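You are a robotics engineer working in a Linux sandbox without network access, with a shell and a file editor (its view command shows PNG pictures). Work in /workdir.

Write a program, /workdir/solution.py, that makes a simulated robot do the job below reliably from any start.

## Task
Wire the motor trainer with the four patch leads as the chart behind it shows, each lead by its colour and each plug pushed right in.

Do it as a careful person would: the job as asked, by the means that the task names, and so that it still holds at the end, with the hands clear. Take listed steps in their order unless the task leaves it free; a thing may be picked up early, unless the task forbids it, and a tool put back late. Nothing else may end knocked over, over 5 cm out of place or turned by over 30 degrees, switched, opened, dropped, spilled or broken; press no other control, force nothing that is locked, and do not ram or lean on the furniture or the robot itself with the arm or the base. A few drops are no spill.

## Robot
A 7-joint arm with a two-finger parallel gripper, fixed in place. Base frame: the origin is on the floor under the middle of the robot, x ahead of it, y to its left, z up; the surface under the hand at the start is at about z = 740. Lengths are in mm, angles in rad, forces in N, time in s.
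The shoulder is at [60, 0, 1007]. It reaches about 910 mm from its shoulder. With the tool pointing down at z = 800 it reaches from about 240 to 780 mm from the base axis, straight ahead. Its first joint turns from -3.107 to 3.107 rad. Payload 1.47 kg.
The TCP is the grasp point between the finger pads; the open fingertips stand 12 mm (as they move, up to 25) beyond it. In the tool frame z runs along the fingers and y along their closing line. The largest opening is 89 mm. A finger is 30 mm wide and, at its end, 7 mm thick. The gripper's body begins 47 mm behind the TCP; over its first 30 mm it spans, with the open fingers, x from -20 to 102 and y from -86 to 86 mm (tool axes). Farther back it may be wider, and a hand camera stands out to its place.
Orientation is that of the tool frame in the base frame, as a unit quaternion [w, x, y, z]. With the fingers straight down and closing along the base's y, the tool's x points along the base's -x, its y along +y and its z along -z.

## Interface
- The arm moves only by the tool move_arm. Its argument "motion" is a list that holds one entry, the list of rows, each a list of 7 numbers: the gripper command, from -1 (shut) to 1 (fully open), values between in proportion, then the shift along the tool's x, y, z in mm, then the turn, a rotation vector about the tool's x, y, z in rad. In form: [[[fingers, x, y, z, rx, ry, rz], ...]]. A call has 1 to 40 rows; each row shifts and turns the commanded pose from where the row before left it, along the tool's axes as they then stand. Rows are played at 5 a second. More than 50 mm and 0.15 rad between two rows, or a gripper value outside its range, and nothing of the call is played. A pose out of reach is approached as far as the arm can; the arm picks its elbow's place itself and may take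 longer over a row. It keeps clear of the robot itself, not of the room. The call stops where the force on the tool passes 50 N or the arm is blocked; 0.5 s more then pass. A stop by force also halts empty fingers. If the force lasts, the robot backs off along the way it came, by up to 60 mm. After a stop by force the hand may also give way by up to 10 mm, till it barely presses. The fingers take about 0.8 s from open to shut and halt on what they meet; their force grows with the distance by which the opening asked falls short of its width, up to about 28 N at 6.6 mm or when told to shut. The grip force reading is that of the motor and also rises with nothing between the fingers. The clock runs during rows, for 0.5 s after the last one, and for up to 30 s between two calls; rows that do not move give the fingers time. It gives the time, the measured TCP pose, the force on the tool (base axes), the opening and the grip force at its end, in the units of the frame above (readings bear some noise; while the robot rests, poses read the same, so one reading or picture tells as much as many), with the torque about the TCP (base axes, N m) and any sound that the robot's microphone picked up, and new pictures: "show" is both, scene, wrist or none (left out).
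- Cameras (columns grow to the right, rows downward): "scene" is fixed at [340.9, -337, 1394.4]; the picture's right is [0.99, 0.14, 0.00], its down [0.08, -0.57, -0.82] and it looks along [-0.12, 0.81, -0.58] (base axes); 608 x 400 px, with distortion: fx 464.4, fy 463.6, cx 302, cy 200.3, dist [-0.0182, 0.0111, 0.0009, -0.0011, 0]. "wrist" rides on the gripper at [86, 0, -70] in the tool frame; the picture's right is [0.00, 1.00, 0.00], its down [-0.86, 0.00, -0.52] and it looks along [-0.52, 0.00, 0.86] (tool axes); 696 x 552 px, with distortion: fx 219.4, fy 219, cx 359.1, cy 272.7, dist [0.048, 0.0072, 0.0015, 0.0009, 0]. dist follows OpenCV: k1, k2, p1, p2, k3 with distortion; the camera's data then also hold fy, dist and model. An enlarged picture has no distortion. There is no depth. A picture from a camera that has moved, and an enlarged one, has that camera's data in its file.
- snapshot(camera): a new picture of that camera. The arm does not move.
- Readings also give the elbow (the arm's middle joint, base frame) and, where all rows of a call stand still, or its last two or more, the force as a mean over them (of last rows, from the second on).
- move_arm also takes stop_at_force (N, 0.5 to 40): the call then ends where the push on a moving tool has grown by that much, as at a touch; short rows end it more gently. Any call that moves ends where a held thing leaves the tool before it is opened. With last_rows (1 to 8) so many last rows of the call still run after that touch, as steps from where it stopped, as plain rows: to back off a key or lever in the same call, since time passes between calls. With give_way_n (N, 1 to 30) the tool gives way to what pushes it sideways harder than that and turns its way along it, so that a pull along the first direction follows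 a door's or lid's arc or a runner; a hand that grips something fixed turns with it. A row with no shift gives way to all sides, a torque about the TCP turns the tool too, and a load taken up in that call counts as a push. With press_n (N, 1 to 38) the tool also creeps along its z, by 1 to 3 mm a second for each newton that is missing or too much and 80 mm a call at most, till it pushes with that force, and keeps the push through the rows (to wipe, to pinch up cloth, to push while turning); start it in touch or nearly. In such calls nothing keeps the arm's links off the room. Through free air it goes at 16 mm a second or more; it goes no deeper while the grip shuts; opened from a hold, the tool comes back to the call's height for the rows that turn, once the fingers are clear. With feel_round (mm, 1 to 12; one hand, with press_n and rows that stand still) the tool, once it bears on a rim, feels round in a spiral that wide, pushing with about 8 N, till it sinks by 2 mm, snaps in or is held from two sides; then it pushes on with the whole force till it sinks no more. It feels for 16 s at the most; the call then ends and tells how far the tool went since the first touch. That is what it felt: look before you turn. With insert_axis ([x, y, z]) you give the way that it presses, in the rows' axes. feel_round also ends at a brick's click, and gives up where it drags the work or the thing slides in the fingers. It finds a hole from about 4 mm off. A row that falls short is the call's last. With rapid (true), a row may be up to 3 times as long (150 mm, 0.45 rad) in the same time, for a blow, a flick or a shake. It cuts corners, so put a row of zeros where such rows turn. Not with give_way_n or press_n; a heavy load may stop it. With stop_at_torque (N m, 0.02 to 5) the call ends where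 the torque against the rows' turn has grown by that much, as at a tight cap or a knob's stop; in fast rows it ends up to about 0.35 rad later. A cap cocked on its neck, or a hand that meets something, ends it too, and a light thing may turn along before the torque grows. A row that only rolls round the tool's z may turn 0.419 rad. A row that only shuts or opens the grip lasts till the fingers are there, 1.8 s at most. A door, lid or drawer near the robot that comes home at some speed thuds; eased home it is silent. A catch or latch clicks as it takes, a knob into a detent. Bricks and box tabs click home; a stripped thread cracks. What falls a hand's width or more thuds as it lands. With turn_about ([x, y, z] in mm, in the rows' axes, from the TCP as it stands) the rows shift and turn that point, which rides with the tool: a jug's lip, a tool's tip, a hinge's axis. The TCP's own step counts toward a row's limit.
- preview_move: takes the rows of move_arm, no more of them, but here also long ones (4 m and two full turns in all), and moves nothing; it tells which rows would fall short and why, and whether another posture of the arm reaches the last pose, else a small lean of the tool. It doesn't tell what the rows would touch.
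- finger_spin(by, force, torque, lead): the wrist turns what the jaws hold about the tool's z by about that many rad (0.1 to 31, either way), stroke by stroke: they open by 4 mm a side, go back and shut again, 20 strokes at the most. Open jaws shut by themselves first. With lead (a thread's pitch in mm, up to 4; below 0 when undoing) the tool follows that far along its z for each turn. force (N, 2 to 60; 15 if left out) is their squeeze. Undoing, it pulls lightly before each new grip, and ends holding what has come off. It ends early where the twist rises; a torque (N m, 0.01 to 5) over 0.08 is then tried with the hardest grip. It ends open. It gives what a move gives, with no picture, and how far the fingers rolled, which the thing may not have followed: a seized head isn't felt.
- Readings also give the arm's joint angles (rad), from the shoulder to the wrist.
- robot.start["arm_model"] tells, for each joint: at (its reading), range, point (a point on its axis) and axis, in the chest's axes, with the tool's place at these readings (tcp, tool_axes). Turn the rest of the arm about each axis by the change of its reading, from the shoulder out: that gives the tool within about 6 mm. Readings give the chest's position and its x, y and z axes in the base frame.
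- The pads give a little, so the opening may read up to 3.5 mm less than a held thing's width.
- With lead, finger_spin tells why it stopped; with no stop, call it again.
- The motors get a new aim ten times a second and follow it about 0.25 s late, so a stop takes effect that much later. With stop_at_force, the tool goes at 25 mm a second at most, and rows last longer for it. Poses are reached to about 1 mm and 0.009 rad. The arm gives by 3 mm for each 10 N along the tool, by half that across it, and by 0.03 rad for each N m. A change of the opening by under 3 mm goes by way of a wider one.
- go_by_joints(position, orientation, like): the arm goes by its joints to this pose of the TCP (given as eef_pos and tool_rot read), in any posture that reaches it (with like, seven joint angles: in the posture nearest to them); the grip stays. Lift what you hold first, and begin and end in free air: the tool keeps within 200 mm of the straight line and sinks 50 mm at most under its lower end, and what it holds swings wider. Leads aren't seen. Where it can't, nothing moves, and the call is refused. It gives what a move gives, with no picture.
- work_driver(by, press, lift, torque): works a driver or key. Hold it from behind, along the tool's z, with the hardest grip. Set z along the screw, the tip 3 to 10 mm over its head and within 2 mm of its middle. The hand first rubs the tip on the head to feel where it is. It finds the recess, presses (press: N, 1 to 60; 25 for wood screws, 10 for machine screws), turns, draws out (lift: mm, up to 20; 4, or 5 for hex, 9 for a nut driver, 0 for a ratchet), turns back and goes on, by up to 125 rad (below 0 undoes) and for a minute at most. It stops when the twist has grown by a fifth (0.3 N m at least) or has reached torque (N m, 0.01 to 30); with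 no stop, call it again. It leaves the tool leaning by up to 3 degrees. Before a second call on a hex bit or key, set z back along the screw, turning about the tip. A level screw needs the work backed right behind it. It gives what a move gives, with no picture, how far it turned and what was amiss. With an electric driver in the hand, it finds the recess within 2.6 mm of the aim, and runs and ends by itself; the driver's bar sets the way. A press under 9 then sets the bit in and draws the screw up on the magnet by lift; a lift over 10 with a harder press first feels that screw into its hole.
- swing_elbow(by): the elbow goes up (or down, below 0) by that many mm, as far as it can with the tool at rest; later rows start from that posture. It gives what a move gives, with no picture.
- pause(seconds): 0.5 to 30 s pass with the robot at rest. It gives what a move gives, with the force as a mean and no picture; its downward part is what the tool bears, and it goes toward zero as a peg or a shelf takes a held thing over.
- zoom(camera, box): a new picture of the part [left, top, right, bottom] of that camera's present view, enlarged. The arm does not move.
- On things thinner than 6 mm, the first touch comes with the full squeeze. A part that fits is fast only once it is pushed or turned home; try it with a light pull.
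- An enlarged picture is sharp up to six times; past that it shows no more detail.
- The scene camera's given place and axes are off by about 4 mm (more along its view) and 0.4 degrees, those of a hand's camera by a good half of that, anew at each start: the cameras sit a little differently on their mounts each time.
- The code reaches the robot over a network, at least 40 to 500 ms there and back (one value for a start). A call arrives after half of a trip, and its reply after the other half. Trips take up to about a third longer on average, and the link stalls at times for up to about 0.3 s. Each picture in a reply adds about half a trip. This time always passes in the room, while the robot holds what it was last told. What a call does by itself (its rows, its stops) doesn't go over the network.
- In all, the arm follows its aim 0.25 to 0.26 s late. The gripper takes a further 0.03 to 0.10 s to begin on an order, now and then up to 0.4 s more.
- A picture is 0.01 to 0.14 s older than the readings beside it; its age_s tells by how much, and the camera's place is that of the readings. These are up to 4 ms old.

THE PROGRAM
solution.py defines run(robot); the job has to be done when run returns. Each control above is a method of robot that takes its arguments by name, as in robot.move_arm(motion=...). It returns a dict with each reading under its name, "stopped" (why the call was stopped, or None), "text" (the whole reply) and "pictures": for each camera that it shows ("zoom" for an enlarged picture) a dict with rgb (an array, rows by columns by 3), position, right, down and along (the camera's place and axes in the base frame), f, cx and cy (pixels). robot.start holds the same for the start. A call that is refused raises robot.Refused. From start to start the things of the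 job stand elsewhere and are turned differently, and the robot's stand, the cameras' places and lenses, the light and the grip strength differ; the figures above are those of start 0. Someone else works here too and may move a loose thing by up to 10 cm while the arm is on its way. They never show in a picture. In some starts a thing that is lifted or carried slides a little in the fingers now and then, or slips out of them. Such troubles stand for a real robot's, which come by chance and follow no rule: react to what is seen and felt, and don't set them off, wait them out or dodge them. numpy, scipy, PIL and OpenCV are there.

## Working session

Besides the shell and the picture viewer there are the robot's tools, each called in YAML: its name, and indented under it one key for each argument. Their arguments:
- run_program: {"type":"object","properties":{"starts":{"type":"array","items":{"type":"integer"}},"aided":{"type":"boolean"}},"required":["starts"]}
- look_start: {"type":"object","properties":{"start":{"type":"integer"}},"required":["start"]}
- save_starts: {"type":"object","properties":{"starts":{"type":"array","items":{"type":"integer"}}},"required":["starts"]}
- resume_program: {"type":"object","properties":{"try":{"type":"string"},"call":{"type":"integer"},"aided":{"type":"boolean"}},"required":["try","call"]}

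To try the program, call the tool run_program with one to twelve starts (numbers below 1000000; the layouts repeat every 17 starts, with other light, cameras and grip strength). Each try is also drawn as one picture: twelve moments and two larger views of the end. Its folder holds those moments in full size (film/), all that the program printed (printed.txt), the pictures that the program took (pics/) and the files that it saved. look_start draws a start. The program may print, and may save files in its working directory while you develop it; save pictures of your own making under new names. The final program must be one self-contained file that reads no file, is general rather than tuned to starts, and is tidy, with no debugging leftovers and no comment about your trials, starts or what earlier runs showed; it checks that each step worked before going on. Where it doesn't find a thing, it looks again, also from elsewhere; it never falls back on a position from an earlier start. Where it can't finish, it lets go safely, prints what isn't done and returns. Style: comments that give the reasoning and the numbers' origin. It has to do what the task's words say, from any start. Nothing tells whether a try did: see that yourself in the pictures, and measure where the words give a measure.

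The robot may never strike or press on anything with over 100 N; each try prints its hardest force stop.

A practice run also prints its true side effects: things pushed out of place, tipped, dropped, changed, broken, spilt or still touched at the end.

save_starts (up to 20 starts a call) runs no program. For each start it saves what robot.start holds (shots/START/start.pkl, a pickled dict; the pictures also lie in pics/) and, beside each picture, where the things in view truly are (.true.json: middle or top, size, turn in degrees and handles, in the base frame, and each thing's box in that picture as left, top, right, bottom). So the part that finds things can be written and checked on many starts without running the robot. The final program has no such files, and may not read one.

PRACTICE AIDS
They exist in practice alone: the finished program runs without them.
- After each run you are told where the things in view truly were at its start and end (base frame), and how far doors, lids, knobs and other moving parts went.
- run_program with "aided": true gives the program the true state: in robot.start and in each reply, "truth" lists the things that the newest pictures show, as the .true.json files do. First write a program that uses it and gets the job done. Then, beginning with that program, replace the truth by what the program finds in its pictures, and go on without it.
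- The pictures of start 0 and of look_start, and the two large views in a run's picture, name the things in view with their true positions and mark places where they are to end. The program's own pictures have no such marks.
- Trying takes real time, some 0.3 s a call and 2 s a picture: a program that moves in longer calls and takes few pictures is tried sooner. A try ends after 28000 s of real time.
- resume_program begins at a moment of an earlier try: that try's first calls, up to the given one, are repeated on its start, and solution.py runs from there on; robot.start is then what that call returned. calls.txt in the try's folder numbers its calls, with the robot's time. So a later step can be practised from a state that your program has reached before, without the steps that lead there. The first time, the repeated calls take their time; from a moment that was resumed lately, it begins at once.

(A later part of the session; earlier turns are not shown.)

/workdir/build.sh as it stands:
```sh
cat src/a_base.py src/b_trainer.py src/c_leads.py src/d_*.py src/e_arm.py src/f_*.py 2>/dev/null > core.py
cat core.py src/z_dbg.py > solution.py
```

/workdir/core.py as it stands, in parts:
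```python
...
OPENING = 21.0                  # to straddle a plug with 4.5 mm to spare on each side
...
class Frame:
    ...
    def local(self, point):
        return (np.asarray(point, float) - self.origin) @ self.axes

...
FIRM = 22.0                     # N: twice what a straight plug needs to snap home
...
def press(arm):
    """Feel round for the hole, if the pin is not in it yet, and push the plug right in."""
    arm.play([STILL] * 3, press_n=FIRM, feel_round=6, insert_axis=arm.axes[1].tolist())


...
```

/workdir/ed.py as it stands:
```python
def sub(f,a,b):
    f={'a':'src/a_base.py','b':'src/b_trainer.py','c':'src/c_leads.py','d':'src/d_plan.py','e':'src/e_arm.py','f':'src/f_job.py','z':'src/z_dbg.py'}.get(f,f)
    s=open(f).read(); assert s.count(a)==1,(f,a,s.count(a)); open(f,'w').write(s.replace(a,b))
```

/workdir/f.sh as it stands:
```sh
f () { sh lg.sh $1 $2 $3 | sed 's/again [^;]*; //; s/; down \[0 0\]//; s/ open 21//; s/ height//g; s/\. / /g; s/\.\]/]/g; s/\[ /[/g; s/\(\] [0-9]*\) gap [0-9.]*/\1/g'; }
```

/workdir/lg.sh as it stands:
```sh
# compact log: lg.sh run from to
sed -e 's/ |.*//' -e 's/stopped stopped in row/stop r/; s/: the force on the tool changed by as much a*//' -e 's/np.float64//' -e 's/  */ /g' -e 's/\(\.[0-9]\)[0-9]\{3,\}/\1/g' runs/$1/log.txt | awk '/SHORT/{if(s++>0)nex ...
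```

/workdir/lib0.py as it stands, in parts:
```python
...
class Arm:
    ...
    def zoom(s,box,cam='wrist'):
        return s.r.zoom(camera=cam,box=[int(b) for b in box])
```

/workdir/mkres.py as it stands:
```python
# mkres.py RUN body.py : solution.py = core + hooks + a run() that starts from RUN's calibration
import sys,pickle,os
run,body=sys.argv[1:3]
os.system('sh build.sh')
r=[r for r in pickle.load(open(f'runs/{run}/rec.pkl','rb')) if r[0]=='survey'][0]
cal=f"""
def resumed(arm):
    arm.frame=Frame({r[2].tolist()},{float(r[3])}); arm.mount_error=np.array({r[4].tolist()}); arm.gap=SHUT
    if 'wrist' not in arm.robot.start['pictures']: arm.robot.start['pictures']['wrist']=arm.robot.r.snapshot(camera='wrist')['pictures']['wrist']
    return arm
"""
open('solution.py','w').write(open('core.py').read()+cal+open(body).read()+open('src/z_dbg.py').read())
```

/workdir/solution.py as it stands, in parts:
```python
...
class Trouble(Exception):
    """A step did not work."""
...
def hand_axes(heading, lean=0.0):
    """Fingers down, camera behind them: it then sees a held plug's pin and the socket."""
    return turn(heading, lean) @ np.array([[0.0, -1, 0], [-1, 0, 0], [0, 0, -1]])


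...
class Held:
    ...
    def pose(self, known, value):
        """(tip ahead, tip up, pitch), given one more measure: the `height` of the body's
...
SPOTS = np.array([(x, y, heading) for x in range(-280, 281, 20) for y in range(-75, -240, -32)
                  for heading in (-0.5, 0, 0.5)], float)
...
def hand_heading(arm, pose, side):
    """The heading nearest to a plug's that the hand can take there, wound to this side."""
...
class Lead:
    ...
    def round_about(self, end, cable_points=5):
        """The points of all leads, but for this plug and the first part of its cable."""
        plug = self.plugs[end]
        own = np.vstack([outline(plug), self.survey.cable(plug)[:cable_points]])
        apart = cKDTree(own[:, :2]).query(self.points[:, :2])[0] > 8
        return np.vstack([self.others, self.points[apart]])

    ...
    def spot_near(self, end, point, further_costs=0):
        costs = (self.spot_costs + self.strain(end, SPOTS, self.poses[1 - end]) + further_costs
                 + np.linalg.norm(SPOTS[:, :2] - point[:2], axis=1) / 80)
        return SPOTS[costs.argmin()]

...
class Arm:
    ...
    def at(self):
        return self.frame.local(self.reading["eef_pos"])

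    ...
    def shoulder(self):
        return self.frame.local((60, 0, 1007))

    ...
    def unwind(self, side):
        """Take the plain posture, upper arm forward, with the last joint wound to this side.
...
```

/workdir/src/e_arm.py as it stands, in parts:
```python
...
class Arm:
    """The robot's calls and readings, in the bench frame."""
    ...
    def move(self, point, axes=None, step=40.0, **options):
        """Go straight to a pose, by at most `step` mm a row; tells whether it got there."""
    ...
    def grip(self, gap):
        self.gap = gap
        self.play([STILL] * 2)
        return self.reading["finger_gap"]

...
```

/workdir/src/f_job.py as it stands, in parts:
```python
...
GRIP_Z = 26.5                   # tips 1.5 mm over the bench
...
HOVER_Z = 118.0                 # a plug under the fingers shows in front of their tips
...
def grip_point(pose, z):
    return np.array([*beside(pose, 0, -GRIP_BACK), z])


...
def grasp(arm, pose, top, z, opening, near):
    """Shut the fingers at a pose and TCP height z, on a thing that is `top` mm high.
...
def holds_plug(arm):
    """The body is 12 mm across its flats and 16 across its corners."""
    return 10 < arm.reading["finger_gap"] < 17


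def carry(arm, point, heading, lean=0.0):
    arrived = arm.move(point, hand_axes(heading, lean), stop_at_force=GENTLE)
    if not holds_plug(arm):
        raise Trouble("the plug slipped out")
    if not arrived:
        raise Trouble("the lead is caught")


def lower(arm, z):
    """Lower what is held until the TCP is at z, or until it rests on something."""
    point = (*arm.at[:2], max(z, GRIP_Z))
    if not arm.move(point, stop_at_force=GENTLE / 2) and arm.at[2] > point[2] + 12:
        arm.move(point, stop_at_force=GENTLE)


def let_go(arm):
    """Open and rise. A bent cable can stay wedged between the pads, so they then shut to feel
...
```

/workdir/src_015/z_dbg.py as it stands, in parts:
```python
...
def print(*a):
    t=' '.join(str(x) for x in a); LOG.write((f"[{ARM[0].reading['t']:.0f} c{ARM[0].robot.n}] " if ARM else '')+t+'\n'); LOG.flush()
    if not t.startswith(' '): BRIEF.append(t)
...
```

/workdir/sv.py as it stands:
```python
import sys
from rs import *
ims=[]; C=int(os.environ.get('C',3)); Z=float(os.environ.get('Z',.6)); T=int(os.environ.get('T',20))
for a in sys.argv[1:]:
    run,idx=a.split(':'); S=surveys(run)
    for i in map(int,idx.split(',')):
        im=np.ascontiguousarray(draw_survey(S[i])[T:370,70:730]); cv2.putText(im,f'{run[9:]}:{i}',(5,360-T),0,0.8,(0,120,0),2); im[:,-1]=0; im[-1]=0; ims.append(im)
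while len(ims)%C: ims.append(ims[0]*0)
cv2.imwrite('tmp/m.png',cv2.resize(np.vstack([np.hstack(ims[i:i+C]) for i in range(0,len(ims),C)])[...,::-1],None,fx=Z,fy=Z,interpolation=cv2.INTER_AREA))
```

```bash
cd /workdir; for r in 57 59 61 63 64; do grep survey runs/021_start$r/log.txt | grep -oE "$([ $r = 59 ] && echo 1 || echo 3)red[-0-9.]+" | sed 's/.red//' | tr '\n' ' '; echo; done; grep -E "push.* 0$" runs/0{14,15,17,19,21}*/log.txt | head; python - <<'E'
import glob,re,numpy as np,collections
D=collections.defaultdict(list)
for f in glob.glob('/workdir/runs/01[4579]*/log.txt'):
    for l in open(f):
        if 'survey' in l:
            for c,v in re.findall(r' \d(red|yel|blu|bla)(-?[\d.]+)',l.split('|')[0]): D[c].append(float(v))
for c,v in D.items(): print(c,len(v),np.percentile(v,[0,1,50,99,100]).round(1))
E
grep -c touch runs/021*/log.txt | tr '\n' ' '; grep -h "joints" runs/0{17,19,21}*/log.txt | grep -v " c[23]\]" | cut -c1-80
```

```text
-8.2 -8.0 -7.8 -7.9 -8.0 -8.0 -8.0 -8.3 -7.9 -8.4 0.3 
-9.1 -8.9 -8.6 -8.9 -8.6 -8.8 -8.9 -9.0 -8.9 -9.0 -9.4 -8.9 -8.6 -0.5 
-9.1 -9.1 -9.0 -9.2 -8.8 -9.0 -9.1 -8.9 -9.1 -9.3 -9.5 -9.3 0.0 
-9.4 -9.1 -9.3 -9.3 -9.3 -9.5 -9.3 -9.1 -9.1 -9.2 -9.4 -9.4 0.4 
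-12.3 -13.3 -13.3 -13.2 -13.1 -12.8 -13.4 -13.3 -13.6 -13.3 -13.2 -13.9 -13.9 0.2 
runs/015_start47/log.txt:[187 c71]   push [-0.6 14.2  2.7] 0
blu 437 [-1.2 -0.8  0.6  1.6  2.2]
yel 276 [-2.6 -2.  -0.9 -0.1  0. ]
bla 344 [-0.2 -0.1  1.3  3.6  4.1]
red 451 [-0.9 -0.6  0.   0.8  1.2]
runs/021_start57/log.txt:9 runs/021_start59/log.txt:9 runs/021_start61/log.txt:9 runs/021_start63/log.txt:9 runs/021_start64/log.txt:9 [30 c11]   joints [-1.5  0.6  1.9  2.1 -0.6  1.3 -2.9]
[34 c11]   joints [-1.5  0.6  1.9  2.1 -0.6  1.3 -2.9]
[16 c4]   joints [-0.7  0.6  1.9  2.1 -0.6  1.3 -2.9]
[17 c4]   joints [-0.7  0.6  1.9  2.1 -0.6  1.3 -2.9]
[15 c4]   joints [-0.8  0.6  1.9  2.1 -0.6  1.3 -2.9]
[17 c5]   joints [-0.7  0.6  1.9  2.1 -0.6  1.3 -2.9]
[15 c4]   joints [-0.8  0.6  1.9  2.1 -0.6  1.3 -2.9]
```

```bash
cd /workdir && cat > tmp/scramble.py <<'E'

# ---- scramble first
_N=Counter(); _unh=unhooking; _Q=[]
def unhooking(survey,leads,history):
    if not _N['s']:
        _N['s']=1; rng=np.random.default_rng(int(abs(leads[0].poses[0][0])*1000))
        for k in rng.permutation(4)[:2]:
            l=leads[k]; mid=(l.poses[0]+l.poses[1])/2
            d=np.array([rng.uniform(60,100)*(rng.choice([-1,1]) if abs(mid[0])<150 else -np.sign(mid[0])),rng.uniform(-20,30)])
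            for e in ((1,0) if d[0]>0 else (0,1)): _Q.append((l.colour,e,l.poses[e][:2]+d))
    while _Q:
        c,e,p=_Q.pop(0); l=[l for l in leads if l.colour==c][0]; print('SCR')
        return l,e,l.spot_near(e,p,np.linalg.norm(SPOTS[:,:2]-p,axis=1)/25)
    if _N['s']==1: _N['s']=2; history.detours.clear()
    return _unh(survey,leads,history)
MOST_MOVES=28
E
sh build.sh; cat tmp/scramble.py >> solution.py; grep -h again runs/0{14,15,17,19,21}*/log.txt | sed 's/.*again \[//; s/\]//' | awk '{d=sqrt($1*$1+$2*$2); if(d>2||$4<0.5) print d,$4}' | tr '\n' ';'
```

```text
2.46982 0.25;2.69072 0.99;1.20416 0.15;0.565685 0.09;2.6 0.99;0.6 0.21;
```

run_program:
  starts: [65,66,68,69,71,72,73,74]
  aided: true

```text
start 65: the program ran to its end; ended at 848 s after 354 calls; force stops 0; side effects: none; picture: runs/022_start65/film.png
truly, at the start (base frame, mm): red patch lead middle [377.0, 186.0, 743.0]; red patch plug middle [471.0, 244.0, 746.0], turned -83.0 degrees; red patch plug middle [483.0, 155.0, 746.0], turned -83.0 degrees; black patch lead middle [258.0, 237.0, 742.0]; black patch plug middle [363.0, 271.0, 746.0], turned -96.0 degrees; black patch plug middle [354.0, 182.0, 746.0], turned -96.0 degrees; yellow patch lead middle [269.0, -175.0, 743.0]; yellow patch plug middle [369.0, -129.0, 746.0], turned -90.0 degrees; yellow patch plug middle [370.0, -219.0, 746.0], turned -90.0 degrees; blue patch lead middle [362.0, -92.0, 745.0]; blue patch plug middle [472.0, -76.0, 746.0], turned -107.0 degrees; blue patch plug middle [447.0, -162.0, 746.0], turned -107.0 degrees; wiring chart middle [752.0, 4.0, 915.0], turned -91.0 degrees; servo carton middle [438.0, -352.0, 750.0], turned -86.0 degrees; pocket multimeter middle [338.0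, -352.0, 748.0], turned -2.0 degrees
truly, at the end (base frame, mm): red patch lead middle [427.0, 167.0, 767.0]; red patch plug middle [524.0, 230.0, 782.0], turned -90.0 degrees; red patch plug middle [524.0, 105.0, 782.0], turned -90.0 degrees; black patch lead middle [427.0, 122.0, 769.0]; black patch plug middle [524.0, 185.0, 782.0], turned -90.0 degrees; black patch plug middle [524.0, 60.0, 782.0], turned -90.0 degrees; yellow patch lead middle [431.0, -76.0, 775.0]; yellow patch plug middle [524.0, 10.0, 782.0], turned -90.0 degrees; yellow patch plug middle [524.0, -160.0, 782.0], turned -90.0 degrees; blue patch lead middle [425.0, -78.0, 775.0]; blue patch plug middle [524.0, -35.0, 782.0], turned -90.0 degrees; blue patch plug middle [524.0, -115.0, 782.0], turned -90.0 degrees; wiring chart middle [752.0, 4.0, 915.0], turned -91.0 degrees
truly, parts that move: brown kit box inner wall turns from 90 (shut) to 0 (open) degrees: -0 at the start, -0 to -0 on the way, -0 at the end
SCR; red-p; SCR; red-p; SCR; yel-p; yellow lead: the lead is caught; SCR; yel-p; red1; red3; blu6; blu7; bla-p; bla2; bla4; yel-TUG; yel-p; yel8; yel5; All four leads are plugged in as the chart shows. END 8

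start 66: the program ran to its end; ended at 1098 s after 475 calls; force stops 0; side effects: none; picture: runs/022_start66/film.png
truly, at the start (base frame, mm): red patch lead middle [255.0, 238.0, 743.0]; red patch plug middle [280.0, 347.0, 746.0], turned -37.0 degrees; red patch plug middle [352.0, 292.0, 746.0], turned -36.0 degrees; black patch lead middle [85.0, 410.0, 743.0]; black patch plug middle [111.0, 517.0, 746.0], turned -38.0 degrees; black patch plug middle [182.0, 462.0, 746.0], turned -38.0 degrees; yellow patch lead middle [440.0, 145.0, 743.0]; yellow patch plug middle [467.0, 252.0, 746.0], turned -38.0 degrees; yellow patch plug middle [538.0, 196.0, 746.0], turned -38.0 degrees; blue patch lead middle [317.0, 296.0, 743.0]; blue patch plug middle [355.0, 400.0, 746.0], turned -44.0 degrees; blue patch plug middle [420.0, 338.0, 746.0], turned -44.0 degrees; wiring chart middle [519.0, 621.0, 915.0], turned -45.0 degrees
truly, at the end (base frame, mm): red patch lead middle [219.0, 455.0, 769.0]; red patch plug middle [243.0, 569.0, 782.0], turned -45.0 degrees; red patch plug middle [332.0, 480.0, 782.0], turned -45.0 degrees; black patch lead middle [251.0, 424.0, 767.0]; black patch plug middle [275.0, 537.0, 782.0], turned -45.0 degrees; black patch plug middle [364.0, 449.0, 782.0], turned -45.0 degrees; yellow patch lead middle [394.0, 287.0, 770.0]; yellow patch plug middle [399.0, 413.0, 782.0], turned -45.0 degrees; yellow patch plug middle [519.0, 293.0, 782.0], turned -45.0 degrees; blue patch lead middle [390.0, 283.0, 766.0]; blue patch plug middle [431.0, 382.0, 782.0], turned -45.0 degrees; blue patch plug middle [487.0, 325.0, 782.0], turned -45.0 degrees; wiring chart middle [519.0, 621.0, 915.0], turned -45.0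 degrees
truly, parts that move: brown kit box inner wall turns from 90 (shut) to 0 (open) degrees: -0 at the start, -0 to -0 on the way, -0 at the end
SCR; blu-p; SCR; blu-p; SCR; red-TUG; SCR; red-p; blu-p; bla-p; bla2; bla4; red-TUG; red-p; red3; red lead: the pin did not find the hole; red1; red3; blu-p; blu-TUG; blu6; blu7; yel-p; yel8; yel5; All four leads are plugged in as the chart shows. END 8

start 68: the program ran to its end; ended at 939 s after 432 calls; force stops 0; side effects: none; picture: runs/022_start68/film.png
truly, at the start (base frame, mm): red patch lead middle [241.0, 325.0, 744.0]; red patch plug middle [275.0, 430.0, 746.0], turned -42.0 degrees; red patch plug middle [342.0, 370.0, 746.0], turned -42.0 degrees; black patch lead middle [159.0, 420.0, 743.0]; black patch plug middle [148.0, 530.0, 746.0], turned -18.0 degrees; black patch plug middle [233.0, 502.0, 746.0], turned -18.0 degrees; yellow patch lead middle [427.0, 168.0, 743.0]; yellow patch plug middle [398.0, 275.0, 746.0], turned -9.0 degrees; yellow patch plug middle [487.0, 261.0, 746.0], turned -9.0 degrees; blue patch lead middle [281.0, 317.0, 743.0]; blue patch plug middle [314.0, 423.0, 746.0], turned -42.0 degrees; blue patch plug middle [382.0, 363.0, 746.0], turned -42.0 degrees
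truly, at the end (base frame, mm): red patch lead middle [184.0, 491.0, 766.0]; red patch plug middle [208.0, 604.0, 782.0], turned -45.0 degrees; red patch plug middle [296.0, 516.0, 782.0], turned -45.0 degrees; black patch lead middle [210.0, 467.0, 763.0]; black patch plug middle [240.0, 572.0, 782.0], turned -45.0 degrees; black patch plug middle [328.0, 484.0, 782.0], turned -46.0 degrees; yellow patch lead middle [358.0, 323.0, 769.0]; yellow patch plug middle [364.0, 448.0, 782.0], turned -45.0 degrees; yellow patch plug middle [484.0, 328.0, 782.0], turned -45.0 degrees; blue patch lead middle [353.0, 319.0, 767.0]; blue patch plug middle [395.0, 417.0, 782.0], turned -45.0 degrees; blue patch plug middle [452.0, 360.0, 782.0], turned -45.0 degrees; wiring chart middle [504.0, 628.0, 915.0], turned -46.0 degrees
truly, parts that move: brown kit box inner wall turns from 90 (shut) to 0 (open) degrees: -0 at the start, -0 to -0 on the way, -0 at the end
SCR; blu-p; SCR; blu-p; SCR; yel-p; SCR; yel-p; blu-p; blue lead: something lies under the fingertips; blu-TUG; bla2; bla4; red-p; red-p; red1; red-TUG; red3; yel8; yel-TUG; yel5; blu6; blu7; All four leads are plugged in as the chart shows. END 8

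start 69: the program ran to its end; ended at 1248 s after 502 calls; force stops 0; side effects: none; picture: runs/022_start69/film.png
truly, at the start (base frame, mm): red patch lead middle [253.0, 418.0, 744.0]; red patch plug middle [288.0, 516.0, 746.0], turned -45.0 degrees; red patch plug middle [356.0, 466.0, 746.0], turned -43.0 degrees; black patch lead middle [175.0, 464.0, 745.0]; black patch plug middle [166.0, 578.0, 746.0], turned -20.0 degrees; black patch plug middle [248.0, 541.0, 746.0], turned -18.0 degrees; yellow patch lead middle [311.0, 233.0, 743.0]; yellow patch plug middle [361.0, 332.0, 746.0], turned -51.0 degrees; yellow patch plug middle [418.0, 262.0, 746.0], turned -51.0 degrees; blue patch lead middle [252.0, 335.0, 744.0]; blue patch plug middle [283.0, 442.0, 746.0], turned -39.0 degrees; blue patch plug middle [350.0, 382.0, 746.0], turned -41.0 degrees; pocket multimeter middle [559.0, 61.0, 748.0], turned 43.0 degrees
truly, at the end (base frame, mm): red patch lead middle [263.0, 489.0, 764.0]; red patch plug middle [279.0, 604.0, 782.0], turned -45.0 degrees; red patch plug middle [367.0, 516.0, 782.0], turned -45.0 degrees; black patch lead middle [285.0, 461.0, 764.0]; black patch plug middle [310.0, 572.0, 782.0], turned -45.0 degrees; black patch plug middle [399.0, 484.0, 782.0], turned -45.0 degrees; yellow patch lead middle [429.0, 323.0, 768.0]; yellow patch plug middle [434.0, 449.0, 782.0], turned -45.0 degrees; yellow patch plug middle [554.0, 328.0, 782.0], turned -45.0 degrees; blue patch lead middle [424.0, 318.0, 769.0]; blue patch plug middle [466.0, 417.0, 782.0], turned -45.0 degrees; blue patch plug middle [523.0, 360.0, 782.0], turned -45.0 degrees; wiring chart middle [578.0, 631.0, 915.0], turned -46.0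 degrees
truly, parts that move: brown kit box inner wall turns from 90 (shut) to 0 (open) degrees: -0 at the start, -0 to -0 on the way, -0 at the end
SCR; blu-p; SCR; blu-p; SCR; bla-p; SCR; bla-p; yel5; yel8; blu-p; blu-p; blu7; blu6; bla2; bla4; black lead: something lies under the fingertips; bla-TUG; red-TUG; red-p; red-p; red-p; red-TUG; red1; red3; bla-TUG; black lead: the lead is caught; bla-TUG; black lead: the lead is caught; bla4; All four leads are plugged in as the chart shows. END 8

start 71: the program ran to its end; ended at 747 s after 335 calls; force stops 0; side effects: none; picture: runs/022_start71/film.png
truly, at the start (base frame, mm): red patch lead middle [389.0, 161.0, 743.0]; red patch plug middle [490.0, 205.0, 746.0], turned -91.0 degrees; red patch plug middle [489.0, 115.0, 746.0], turned -91.0 degrees; black patch lead middle [343.0, 384.0, 743.0]; black patch plug middle [453.0, 371.0, 746.0], turned -121.0 degrees; black patch plug middle [407.0, 294.0, 746.0], turned -121.0 degrees; yellow patch lead middle [237.0, 12.0, 741.0]; yellow patch plug middle [346.0, 32.0, 746.0], turned -104.0 degrees; yellow patch plug middle [324.0, -55.0, 746.0], turned -104.0 degrees; blue patch lead middle [379.0, -69.0, 743.0]; blue patch plug middle [448.0, 12.0, 746.0], turned -67.0 degrees; blue patch plug middle [483.0, -71.0, 746.0], turned -67.0 degrees; wiring chart middle [755.0, 107.0, 915.0], turned -89.0 degrees; blue fuse middle [460.0, 471.0, 762.0], turned -90.0 degrees; terminal plug middle [530.0, 471.0, 765.0], turned -90.0 degrees; processor module middle [390.0, 507.0, 761.0], turned -90.0 degrees
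truly, at the end (base frame, mm): red patch lead middle [428.0, 217.0, 766.0]; red patch plug middle [524.0, 280.0, 782.0], turned -90.0 degrees; red patch plug middle [524.0, 155.0, 782.0], turned -90.0 degrees; black patch lead middle [427.0, 170.0, 768.0]; black patch plug middle [524.0, 235.0, 782.0], turned -89.0 degrees; black patch plug middle [524.0, 110.0, 782.0], turned -90.0 degrees; yellow patch lead middle [431.0, -25.0, 771.0]; yellow patch plug middle [524.0, 60.0, 782.0], turned -90.0 degrees; yellow patch plug middle [524.0, -110.0, 782.0], turned -90.0 degrees; blue patch lead middle [431.0, -27.0, 769.0]; blue patch plug middle [524.0, 15.0, 782.0], turned -90.0 degrees; blue patch plug middle [524.0, -65.0, 782.0], turned -90.0 degrees; wiring chart middle [755.0, 107.0, 915.0], turned -89.0 degrees
truly, parts that move: brown kit box inner wall turns from 90 (shut) to 0 (open) degrees: -0 at the start, -0 to -0 on the way, -0 at the end
SCR; red-p; SCR; red-p; SCR; bla-p; SCR; bla-p; blu6; blu7; yel-p; yel5; yel8; bla-p; bla2; bla4; red1; red3; All four leads are plugged in as the chart shows. END 8

start 72: the program ran to its end; ended at 802 s after 304 calls; force stops 0; side effects: none; picture: runs/022_start72/film.png
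truly, at the start (base frame, mm): red patch lead middle [265.0, 476.0, 743.0]; red patch plug middle [307.0, 578.0, 746.0], turned -46.0 degrees; red patch plug middle [369.0, 513.0, 746.0], turned -46.0 degrees; black patch lead middle [180.0, 441.0, 743.0]; black patch plug middle [225.0, 542.0, 746.0], turned -48.0 degrees; black patch plug middle [286.0, 475.0, 746.0], turned -48.0 degrees; yellow patch lead middle [497.0, 209.0, 743.0]; yellow patch plug middle [588.0, 271.0, 746.0], turned -80.0 degrees; yellow patch plug middle [604.0, 182.0, 746.0], turned -80.0 degrees; blue patch lead middle [419.0, 304.0, 743.0]; blue patch plug middle [447.0, 411.0, 746.0], turned -39.0 degrees; blue patch plug middle [517.0, 355.0, 746.0], turned -39.0 degrees; pocket multimeter middle [629.0, 61.0, 748.0], turned 43.0 degrees; servo carton middle [700.0, 132.0, 750.0], turned -41.0 degrees; brown kit box right front ear middle [727.0, -66.0, 741.0], turned to -0.0 degrees (shut 90.0, open 0.0)
truly, at the end (base frame, mm): red patch lead middle [324.0, 495.0, 762.0]; red patch plug middle [349.0, 604.0, 782.0], turned -45.0 degrees; red patch plug middle [438.0, 516.0, 782.0], turned -45.0 degrees; black patch lead middle [356.0, 459.0, 768.0]; black patch plug middle [381.0, 572.0, 782.0], turned -45.0 degrees; black patch plug middle [469.0, 483.0, 782.0], turned -45.0 degrees; yellow patch lead middle [500.0, 323.0, 771.0]; yellow patch plug middle [505.0, 449.0, 782.0], turned -45.0 degrees; yellow patch plug middle [625.0, 329.0, 782.0], turned -45.0 degrees; blue patch lead middle [495.0, 318.0, 766.0]; blue patch plug middle [537.0, 417.0, 782.0], turned -45.0 degrees; blue patch plug middle [594.0, 360.0, 782.0], turned -45.0 degrees; wiring chart middle [653.0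, 621.0, 915.0], turned -46.0 degrees
truly, parts that move: brown kit box right front ear turns from 90 (shut) to 0 (open) degrees: -0 at the start, -0 to -0 on the way, -0 at the end; brown kit box inner wall turns from 90 (shut) to 0 (open) degrees: -0 at the start, -0 to -0 on the way, -0 at the end
SCR; red-p; SCR; red-p; SCR; blu-p; SCR; blu-p; red1; red3; blu6; blu7; yel-p; yel8; yel5; bla2; bla4; All four leads are plugged in as the chart shows. END 8

start 73: the program ran to its end; ended at 787 s after 346 calls; force stops 0; side effects: none; picture: runs/022_start73/film.png
truly, at the start (base frame, mm): red patch lead middle [276.0, 383.0, 743.0]; red patch plug middle [276.0, 494.0, 746.0], turned -24.0 degrees; red patch plug middle [358.0, 457.0, 746.0], turned -24.0 degrees; black patch lead middle [160.0, 488.0, 743.0]; black patch plug middle [171.0, 598.0, 746.0], turned -30.0 degrees; black patch plug middle [249.0, 553.0, 746.0], turned -30.0 degrees; yellow patch lead middle [496.0, 196.0, 743.0]; yellow patch plug middle [496.0, 306.0, 746.0], turned -24.0 degrees; yellow patch plug middle [578.0, 269.0, 746.0], turned -24.0 degrees; blue patch lead middle [400.0, 340.0, 743.0]; blue patch plug middle [437.0, 444.0, 746.0], turned -44.0 degrees; blue patch plug middle [502.0, 382.0, 746.0], turned -44.0 degrees; pocket multimeter middle [594.0, 96.0, 748.0], turned 43.0 degrees; servo carton middle [665.0, 167.0, 750.0], turned -41.0 degrees; jumper wire carton middle [732.0, 234.0, 748.0], turned -48.0 degrees
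truly, at the end (base frame, mm): red patch lead middle [300.0, 519.0, 767.0]; red patch plug middle [314.0, 639.0, 782.0], turned -45.0 degrees; red patch plug middle [402.0, 551.0, 782.0], turned -45.0 degrees; black patch lead middle [313.0, 505.0, 769.0]; black patch plug middle [346.0, 608.0, 782.0], turned -45.0 degrees; black patch plug middle [434.0, 520.0, 782.0], turned -46.0 degrees; yellow patch lead middle [464.0, 359.0, 769.0]; yellow patch plug middle [470.0, 484.0, 782.0], turned -45.0 degrees; yellow patch plug middle [590.0, 364.0, 782.0], turned -45.0 degrees; blue patch lead middle [460.0, 353.0, 767.0]; blue patch plug middle [502.0, 452.0, 782.0], turned -45.0 degrees; blue patch plug middle [558.0, 396.0, 782.0], turned -45.0 degrees; wiring chart middle [557.0, 720.0, 915.0], turned -46.0 degrees
truly, parts that move: brown kit box inner wall turns from 90 (shut) to 0 (open) degrees: -0 at the start, -0 to -0 on the way, -0 at the end
SCR; blu-p; SCR; blu-p; SCR; yel-p; SCR; yel-p; yel8; yel5; blu7; blu6; red3; red-TUG; red1; bla-p; bla4; bla2; All four leads are plugged in as the chart shows. END 8

start 74: the program ran to its end; ended at 976 s after 368 calls; force stops 0; side effects: none; picture: runs/022_start74/film.png
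truly, at the start (base frame, mm): red patch lead middle [296.0, 384.0, 744.0]; red patch plug middle [339.0, 490.0, 746.0], turned -46.0 degrees; red patch plug middle [406.0, 409.0, 746.0], turned -52.0 degrees; black patch lead middle [185.0, 512.0, 743.0]; black patch plug middle [167.0, 621.0, 746.0], turned -15.0 degrees; black patch plug middle [254.0, 598.0, 746.0], turned -15.0 degrees; yellow patch lead middle [491.0, 215.0, 743.0]; yellow patch plug middle [468.0, 323.0, 746.0], turned -12.0 degrees; yellow patch plug middle [556.0, 305.0, 746.0], turned -12.0 degrees; blue patch lead middle [374.0, 351.0, 743.0]; blue patch plug middle [376.0, 462.0, 746.0], turned -28.0 degrees; blue patch plug middle [458.0, 422.0, 746.0], turned -23.0 degrees; processor module middle [23.0, 741.0, 761.0], turned -45.0 degrees; blue fuse middle [98.0, 764.0, 762.0], turned -45.0 degrees; red fuse middle [61.0, 802.0, 762.0], turned -45.0 degrees; encoder knob middle [-26.0, 790.0, 768.0], turned -45.0 degrees
truly, at the end (base frame, mm): red patch lead middle [254.0, 562.0, 769.0]; red patch plug middle [279.0, 675.0, 782.0], turned -45.0 degrees; red patch plug middle [367.0, 586.0, 782.0], turned -45.0 degrees; black patch lead middle [286.0, 530.0, 767.0]; black patch plug middle [311.0, 643.0, 782.0], turned -45.0 degrees; black patch plug middle [399.0, 555.0, 782.0], turned -45.0 degrees; yellow patch lead middle [431.0, 392.0, 768.0]; yellow patch plug middle [435.0, 519.0, 782.0], turned -44.0 degrees; yellow patch plug middle [555.0, 399.0, 782.0], turned -45.0 degrees; blue patch lead middle [425.0, 389.0, 766.0]; blue patch plug middle [466.0, 488.0, 782.0], turned -45.0 degrees; blue patch plug middle [523.0, 431.0, 782.0], turned -45.0 degrees; wiring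 chart middle [574.0, 694.0, 915.0], turned -45.0 degrees
truly, parts that move: brown kit box inner wall turns from 90 (shut) to 0 (open) degrees: -0 at the start, -0 to -0 on the way, -0 at the end
SCR; yel-p; SCR; yel-p; SCR; red-p; SCR; red-p; bla-p; bla2; bla4; red-p; red3; red1; yel8; yel-TUG; yel5; blu7; blu6; All four leads are plugged in as the chart shows. END 8
```

```bash
cd /workdir; . ./f.sh; f 022_start65 2 3 | cut -c1-400; f 022_start66 10 10 | cut -c1-700; f 022_start69 20 22 | cut -c60-400; grep "joints" runs/022*/log.txt | grep -v " c[23]\]" | cut -c6-90; grep -h "still\|heard\|SHORT" runs/022*/log.txt | cut -c1-80 | head;  C=5 Z=.45 T=80 python sv.py 022_start66:4,8,10,11,14 022_start69:4,12,14,20,22
```

```text
[147 c59] survey 2 : 8 in ; SCR; MOVE yellow [164 -170 7] -0.04 -0.04 -> [140 -139 -0.5]; down [-12 9]; room -7.8 z 30.5 open 18; gap 13.0 z 32.0; stop r 1 [0.1, -0.4, 0.1]; yellow lead: the lead is caught
[198 c81] survey 3 : 8 in ; SCR; MOVE yellow [252 -168 6] -0.58 0.01 -> [180 -171 -0.5]; room 47.0 z 26.5; gap 12.2 z 26.6

[536 c226] survey 10 : 6 in 2bla2.2 4bla1.9; MOVE red [-18 -174 6] -0.71 -0.07 -> 3; down [9 0]; room 3.4 z 26.5; gap 11.9 z 26.6; inhand [0 7.6 -20 ] 88; held [39.1 -21.4] -0.02; touch [-0.2 5.9 0.1]; push [-0.9 14.3 1.6] 0; inhand [0.9 6.7 -20.4] 84; held [33.2 -18.6] -0.11 reach; touch [-0 -5.5 -0.7]; inhand [-0.5 10 -19.4] 94; held [38.6 -21.3] -0.04 reach; touch [-0.4 3.6 0.5]; push [-0.2 13.1 0.8] 0; red lead: the pin did not find the hole

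0.7 6blu1.3 7blu1.3 8yel-0.5; MOVE black [-71 -31 5] -0.26 -0.03 -> 4; tug [-132.4 -171.1 -1.5] 10 [-81.5 -247.1 -1.5]; room -1.0 z 28.8 open 15; gap 3.3 z 28.2; stop r 1 [3.1, 3.2, 0.9]; black lead: the lead is caught
0.6 6blu0.9 7blu1.0 8yel-0.6; MOVE black [-76 -48 4] -0.37 -0.03 -> 4; tug [-147.3 -175.8 -1.3] 8 [-111.6 -267.3 -1.3]; room 4.0 z 26.7 open 15; gap 3.1 z 26.5; stop r 1 [4.0, 2.0, 0.7]; black lead: the lead is caught
.9 6blu0.6 7blu1.0 8yel-0.5; MOVE black [-78 -57 4] -0.42 -0.03 -> 4; down [-15 -15]; room -10.2 z 30.5 open 18; gap 12.0 z 28.8; inhand [0.6 19.2 -22.5] 90; held [50.5 -22.9] -0.0; touch [0.2 3.1 -0.2]; push [-1.2 19.6 1.1] 1

022_start65/log.txt:[29 c11]   joints [-1.6  0.7  1.9  2.1 -0.6  1.3 -2.9]
022_start71/log.txt:[27 c10]   joints [-1.5  0.6  1.9  2.1 -0.6  1.3 -2.9]
[5 c2]   SHORT [ 1.1 -0.3 -1.   2.2 -0.2  1.1 -2.6]
[6 c2]   SHORT [ 1.8 -0.2 -0.9  2.2 -0.2  1.1 -2.7]
```

View /workdir/tmp/m.png

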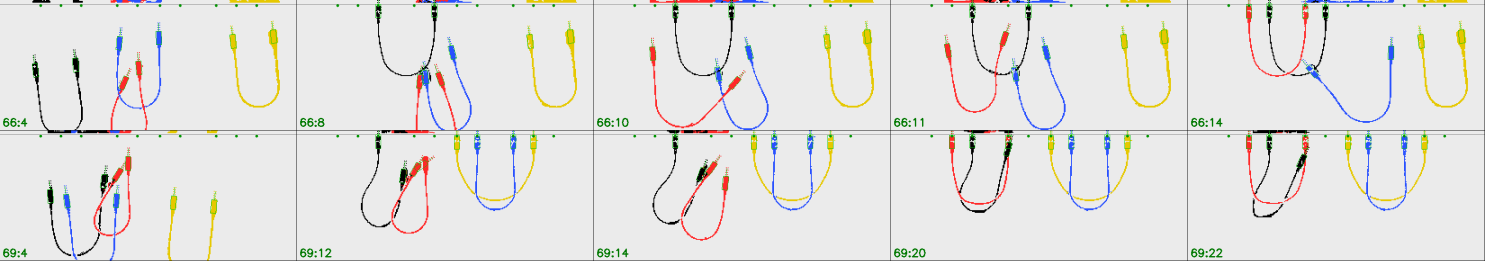

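```bash
cd /workdir && grep -B1 "push.* 0$" runs/022_start66/log.txt runs/015_start47/log.txt | cut -c6-; cat > tmp/b1.py <<'E'
def run(robot):
    arm=resumed(Arm(robot)); arm.side=-1; arm.gap=0; p=arm.at
    def st(t): print(t,np.round(arm.at-p,1),np.round(np.array(arm.reading['contact_force'])@arm.frame.axes,1),arm.clicks,arm.reading['grasp_force'],arm.reading['stopped'])
    press(arm); st('press'); print([l for l in arm.reading['text'].split('\n') if 'fel' in l or 'sank' in l or 'touch' in l])
    arm.move(arm.at+(0,12,0),step=2,stop_at_force=FIRM); st('plain')
E
python mkres.py 022_start66 tmp/b1.py
```

```text
022_start66/log.txt-[573 c243]   touch [-0.2  5.9  0.1]
022_start66/log.txt:[576 c244]   push [-0.9 14.3  1.6] 0

022_start66/log.txt-[588 c252]   touch [-0.4  3.6  0.5]
022_start66/log.txt:[591 c253]   push [-0.2 13.1  0.8] 0

015_start47/log.txt-[171 c70]   touch [0.1 5.9 1.2]
015_start47/log.txt:[187 c71]   push [-0.6 14.2  2.7] 0
```

resume_program:
  try: "022_start66"
  call: 243

```text
start 66: the program ran to its end; ended at 579 s after 3 calls; force stops 0; side effects: patch red b is still touched; picture: runs/023_start66/film.png
truly, at the start (base frame, mm): red patch lead middle [255.0, 238.0, 743.0]; red patch plug middle [280.0, 347.0, 746.0], turned -37.0 degrees; red patch plug middle [352.0, 292.0, 746.0], turned -36.0 degrees; black patch lead middle [85.0, 410.0, 743.0]; black patch plug middle [111.0, 517.0, 746.0], turned -38.0 degrees; black patch plug middle [182.0, 462.0, 746.0], turned -38.0 degrees; yellow patch lead middle [440.0, 145.0, 743.0]; yellow patch plug middle [467.0, 252.0, 746.0], turned -38.0 degrees; yellow patch plug middle [538.0, 196.0, 746.0], turned -38.0 degrees; blue patch lead middle [317.0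, 296.0, 743.0]; blue patch plug middle [355.0, 400.0, 746.0], turned -44.0 degrees; blue patch plug middle [420.0, 338.0, 746.0], turned -44.0 degrees; wiring chart middle [519.0, 621.0, 915.0], turned -45.0 degrees
truly, at the end (base frame, mm): red patch lead middle [219.0, 405.0, 759.0]; red patch plug middle [176.0, 510.0, 746.0], turned -9.0 degrees; red patch plug middle [328.0, 478.0, 784.0], turned -46.0 degrees; black patch lead middle [251.0, 424.0, 768.0]; black patch plug middle [275.0, 537.0, 782.0], turned -45.0 degrees; black patch plug middle [364.0, 449.0, 782.0], turned -45.0 degrees; yellow patch lead middle [440.0, 145.0, 743.0]; yellow patch plug middle [467.0, 252.0, 746.0], turned -38.0 degrees; yellow patch plug middle [538.0, 196.0, 746.0], turned -38.0 degrees; blue patch lead middle [241.0, 275.0, 743.0]; blue patch plug middle [245.0, 372.0, 746.0], turned -35.0 degrees; blue patch plug middle [327.0, 358.0, 746.0], turned -31.0 degrees; wiring chart middle [519.0, 621.0, 915.0], turned -45.0 degrees; terminal plug middle [112.0, 708.0, 765.0], turned -45.0 degrees; blue fuse middle [63.0, 658.0, 762.0], turned -45.0 degrees; terminal plug middle [75.0, 745.0, 765.0], turned -45.0 degrees
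truly, parts that move: brown kit box inner wall turns from 90 (shut) to 0 (open) degrees: -0 at the start, -0 to -0 on the way, -0 at the end
press [-0.9  8.   1.4] [-0.8 -0.7 -0.8] 0 27.4 stopped in row 3: it sank and bears again, or is held from two sides; the commanded pose is now the measured one; ['the tool went since the first touch: [3.5, 4.8, 1.3]', 'stopped in row 3: it sank and bears again, or is held from two sides; the commanded pose is now the measured one']; plain [-1.   8.3  1.2] [ 0.8 -1.1 -1.2] 0 27.0 stopped in row 6: the force on the tool changed by as much as was asked; the commanded pose now lies on the row's line, as far along as the tool got END 0
```

```bash
cd /workdir && cat > tmp/b1.py <<'E'
def run(robot):
    arm=resumed(Arm(robot)); arm.side=-1; arm.gap=0; p=arm.at
    def st(t):
        o=robot.r.zoom(camera='wrist',box=[260,220,460,380])
        P=[q for q in o.get('truth',[]) if 'plug' in q['name'] and 'red' in q['name']]
        q=min(P,key=lambda q:np.linalg.norm(arm.frame.local(q['centre'])-arm.at))
        print(t,np.round(arm.at-p,1),arm.clicks,np.round(arm.frame.local(q['centre']),1),q.get('tilt'))
    st('touch'); press(arm); st('press')
    arm.grip(OPENING); st('open'); arm.grip(0); st('shut')
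    press(arm); st('again')
E
python mkres.py 022_start66 tmp/b1.py
```

```text
(no output)
```

resume_program:
  try: "022_start66"
  call: 243
  aided: true

```text
start 66: the program ran to its end; ended at 590 s after 10 calls; force stops 0; side effects: patch red b is still touched; picture: runs/024_start66/film.png
truly, at the start (base frame, mm): red patch lead middle [255.0, 238.0, 743.0]; red patch plug middle [280.0, 347.0, 746.0], turned -37.0 degrees; red patch plug middle [352.0, 292.0, 746.0], turned -36.0 degrees; black patch lead middle [85.0, 410.0, 743.0]; black patch plug middle [111.0, 517.0, 746.0], turned -38.0 degrees; black patch plug middle [182.0, 462.0, 746.0], turned -38.0 degrees; yellow patch lead middle [440.0, 145.0, 743.0]; yellow patch plug middle [467.0, 252.0, 746.0], turned -38.0 degrees; yellow patch plug middle [538.0, 196.0, 746.0], turned -38.0 degrees; blue patch lead middle [317.0, 296.0, 743.0]; blue patch plug middle [355.0, 400.0, 746.0], turned -44.0 degrees; blue patch plug middle [420.0, 338.0, 746.0], turned -44.0 degrees; wiring chart middle [519.0, 621.0, 915.0], turned -45.0 degrees
truly, at the end (base frame, mm): red patch lead middle [223.0, 406.0, 757.0]; red patch plug middle [176.0, 510.0, 746.0], turned -8.0 degrees; red patch plug middle [332.0, 480.0, 783.0], turned -45.0 degrees; black patch lead middle [251.0, 424.0, 767.0]; black patch plug middle [275.0, 537.0, 782.0], turned -45.0 degrees; black patch plug middle [364.0, 449.0, 782.0], turned -45.0 degrees; yellow patch lead middle [440.0, 145.0, 743.0]; yellow patch plug middle [467.0, 252.0, 746.0], turned -38.0 degrees; yellow patch plug middle [538.0, 196.0, 746.0], turned -38.0 degrees; blue patch lead middle [241.0, 275.0, 743.0];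 blue patch plug middle [245.0, 372.0, 746.0], turned -35.0 degrees; blue patch plug middle [327.0, 358.0, 746.0], turned -31.0 degrees; wiring chart middle [519.0, 621.0, 915.0], turned -45.0 degrees; terminal plug middle [112.0, 708.0, 765.0], turned -45.0 degrees; blue fuse middle [63.0, 658.0, 762.0], turned -45.0 degrees; terminal plug middle [75.0, 745.0, 765.0], turned -45.0 degrees
touch [0. 0. 0.] 0 [-70.3 -25.9  43. ] 87; press [-0.8  8.1  0.9] 0 [-71.  -18.1  44. ] 85; open [-0.7  8.2  0.9] 0 [-70.3 -18.8  42. ] 91; shut [-0.7  8.2  0.9] 0 [-70.3 -18.8  42. ] 91; again [ 0.5 13.9  2.4] 1 [-69.6 -13.9  43. ] 89 END 0
```

```bash
cd /workdir && grep -c "straightens" src/f_job.py; python - <<'E'
from ed import sub
sub('f','''            print('  push', np.round(arm.at - touching, 1), arm.clicks - clicks) #DBG
''','''            print('  push', np.round(arm.at - touching, 1), arm.clicks - clicks) #DBG
            if arm.clicks == clicks and arm.at[1] - touching[1] > max(depth + 4, 10):
                # The pin is in but binds. Let go, the plug straightens itself in the hole.
                arm.grip(OPENING)
                arm.grip(0)
                if not holds_plug(arm):
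                    raise Trouble("the plug slipped out")
                press(arm)
                print('REGRIP', np.round(arm.at - touching, 1), arm.clicks - clicks) #DBG
''')
E
cat > tmp/plus.py <<'E'

# ---- lay a plug far to the left first
_N=Counter(); _mm=make_move
def make_move(arm,survey,leads,history):
    _N['m']+=1
    if _N['m']>1: return _mm(arm,survey,leads,history)
    l=[l for l in leads if l.colour==('yellow' if arm.shoulder[1]<-560 else 'blue')][0]; pose=l.poses[0]; print('INJ-left',l.colour)
    arm.unwind(1); h=hand_heading(arm,pose,1); pose=np.array([*pose[:2],h])
    try:
        arm.move(grip_point(pose,HOVER_Z),hand_axes(h)); grasp(arm,pose,12,GRIP_Z,34,l.round_about(0))
        carry(arm,grip_point(pose,50),h); s=np.array([pose[0]-45,pose[1]-45,1.55]); carry(arm,grip_point(s,50),s[2]); lower(arm,GRIP_Z+1)
    except Trouble as t: print(t)
    let_go(arm)
MOST_MOVES=24
E
sh build.sh; cat tmp/plus.py >> solution.py
```

```text
0
```

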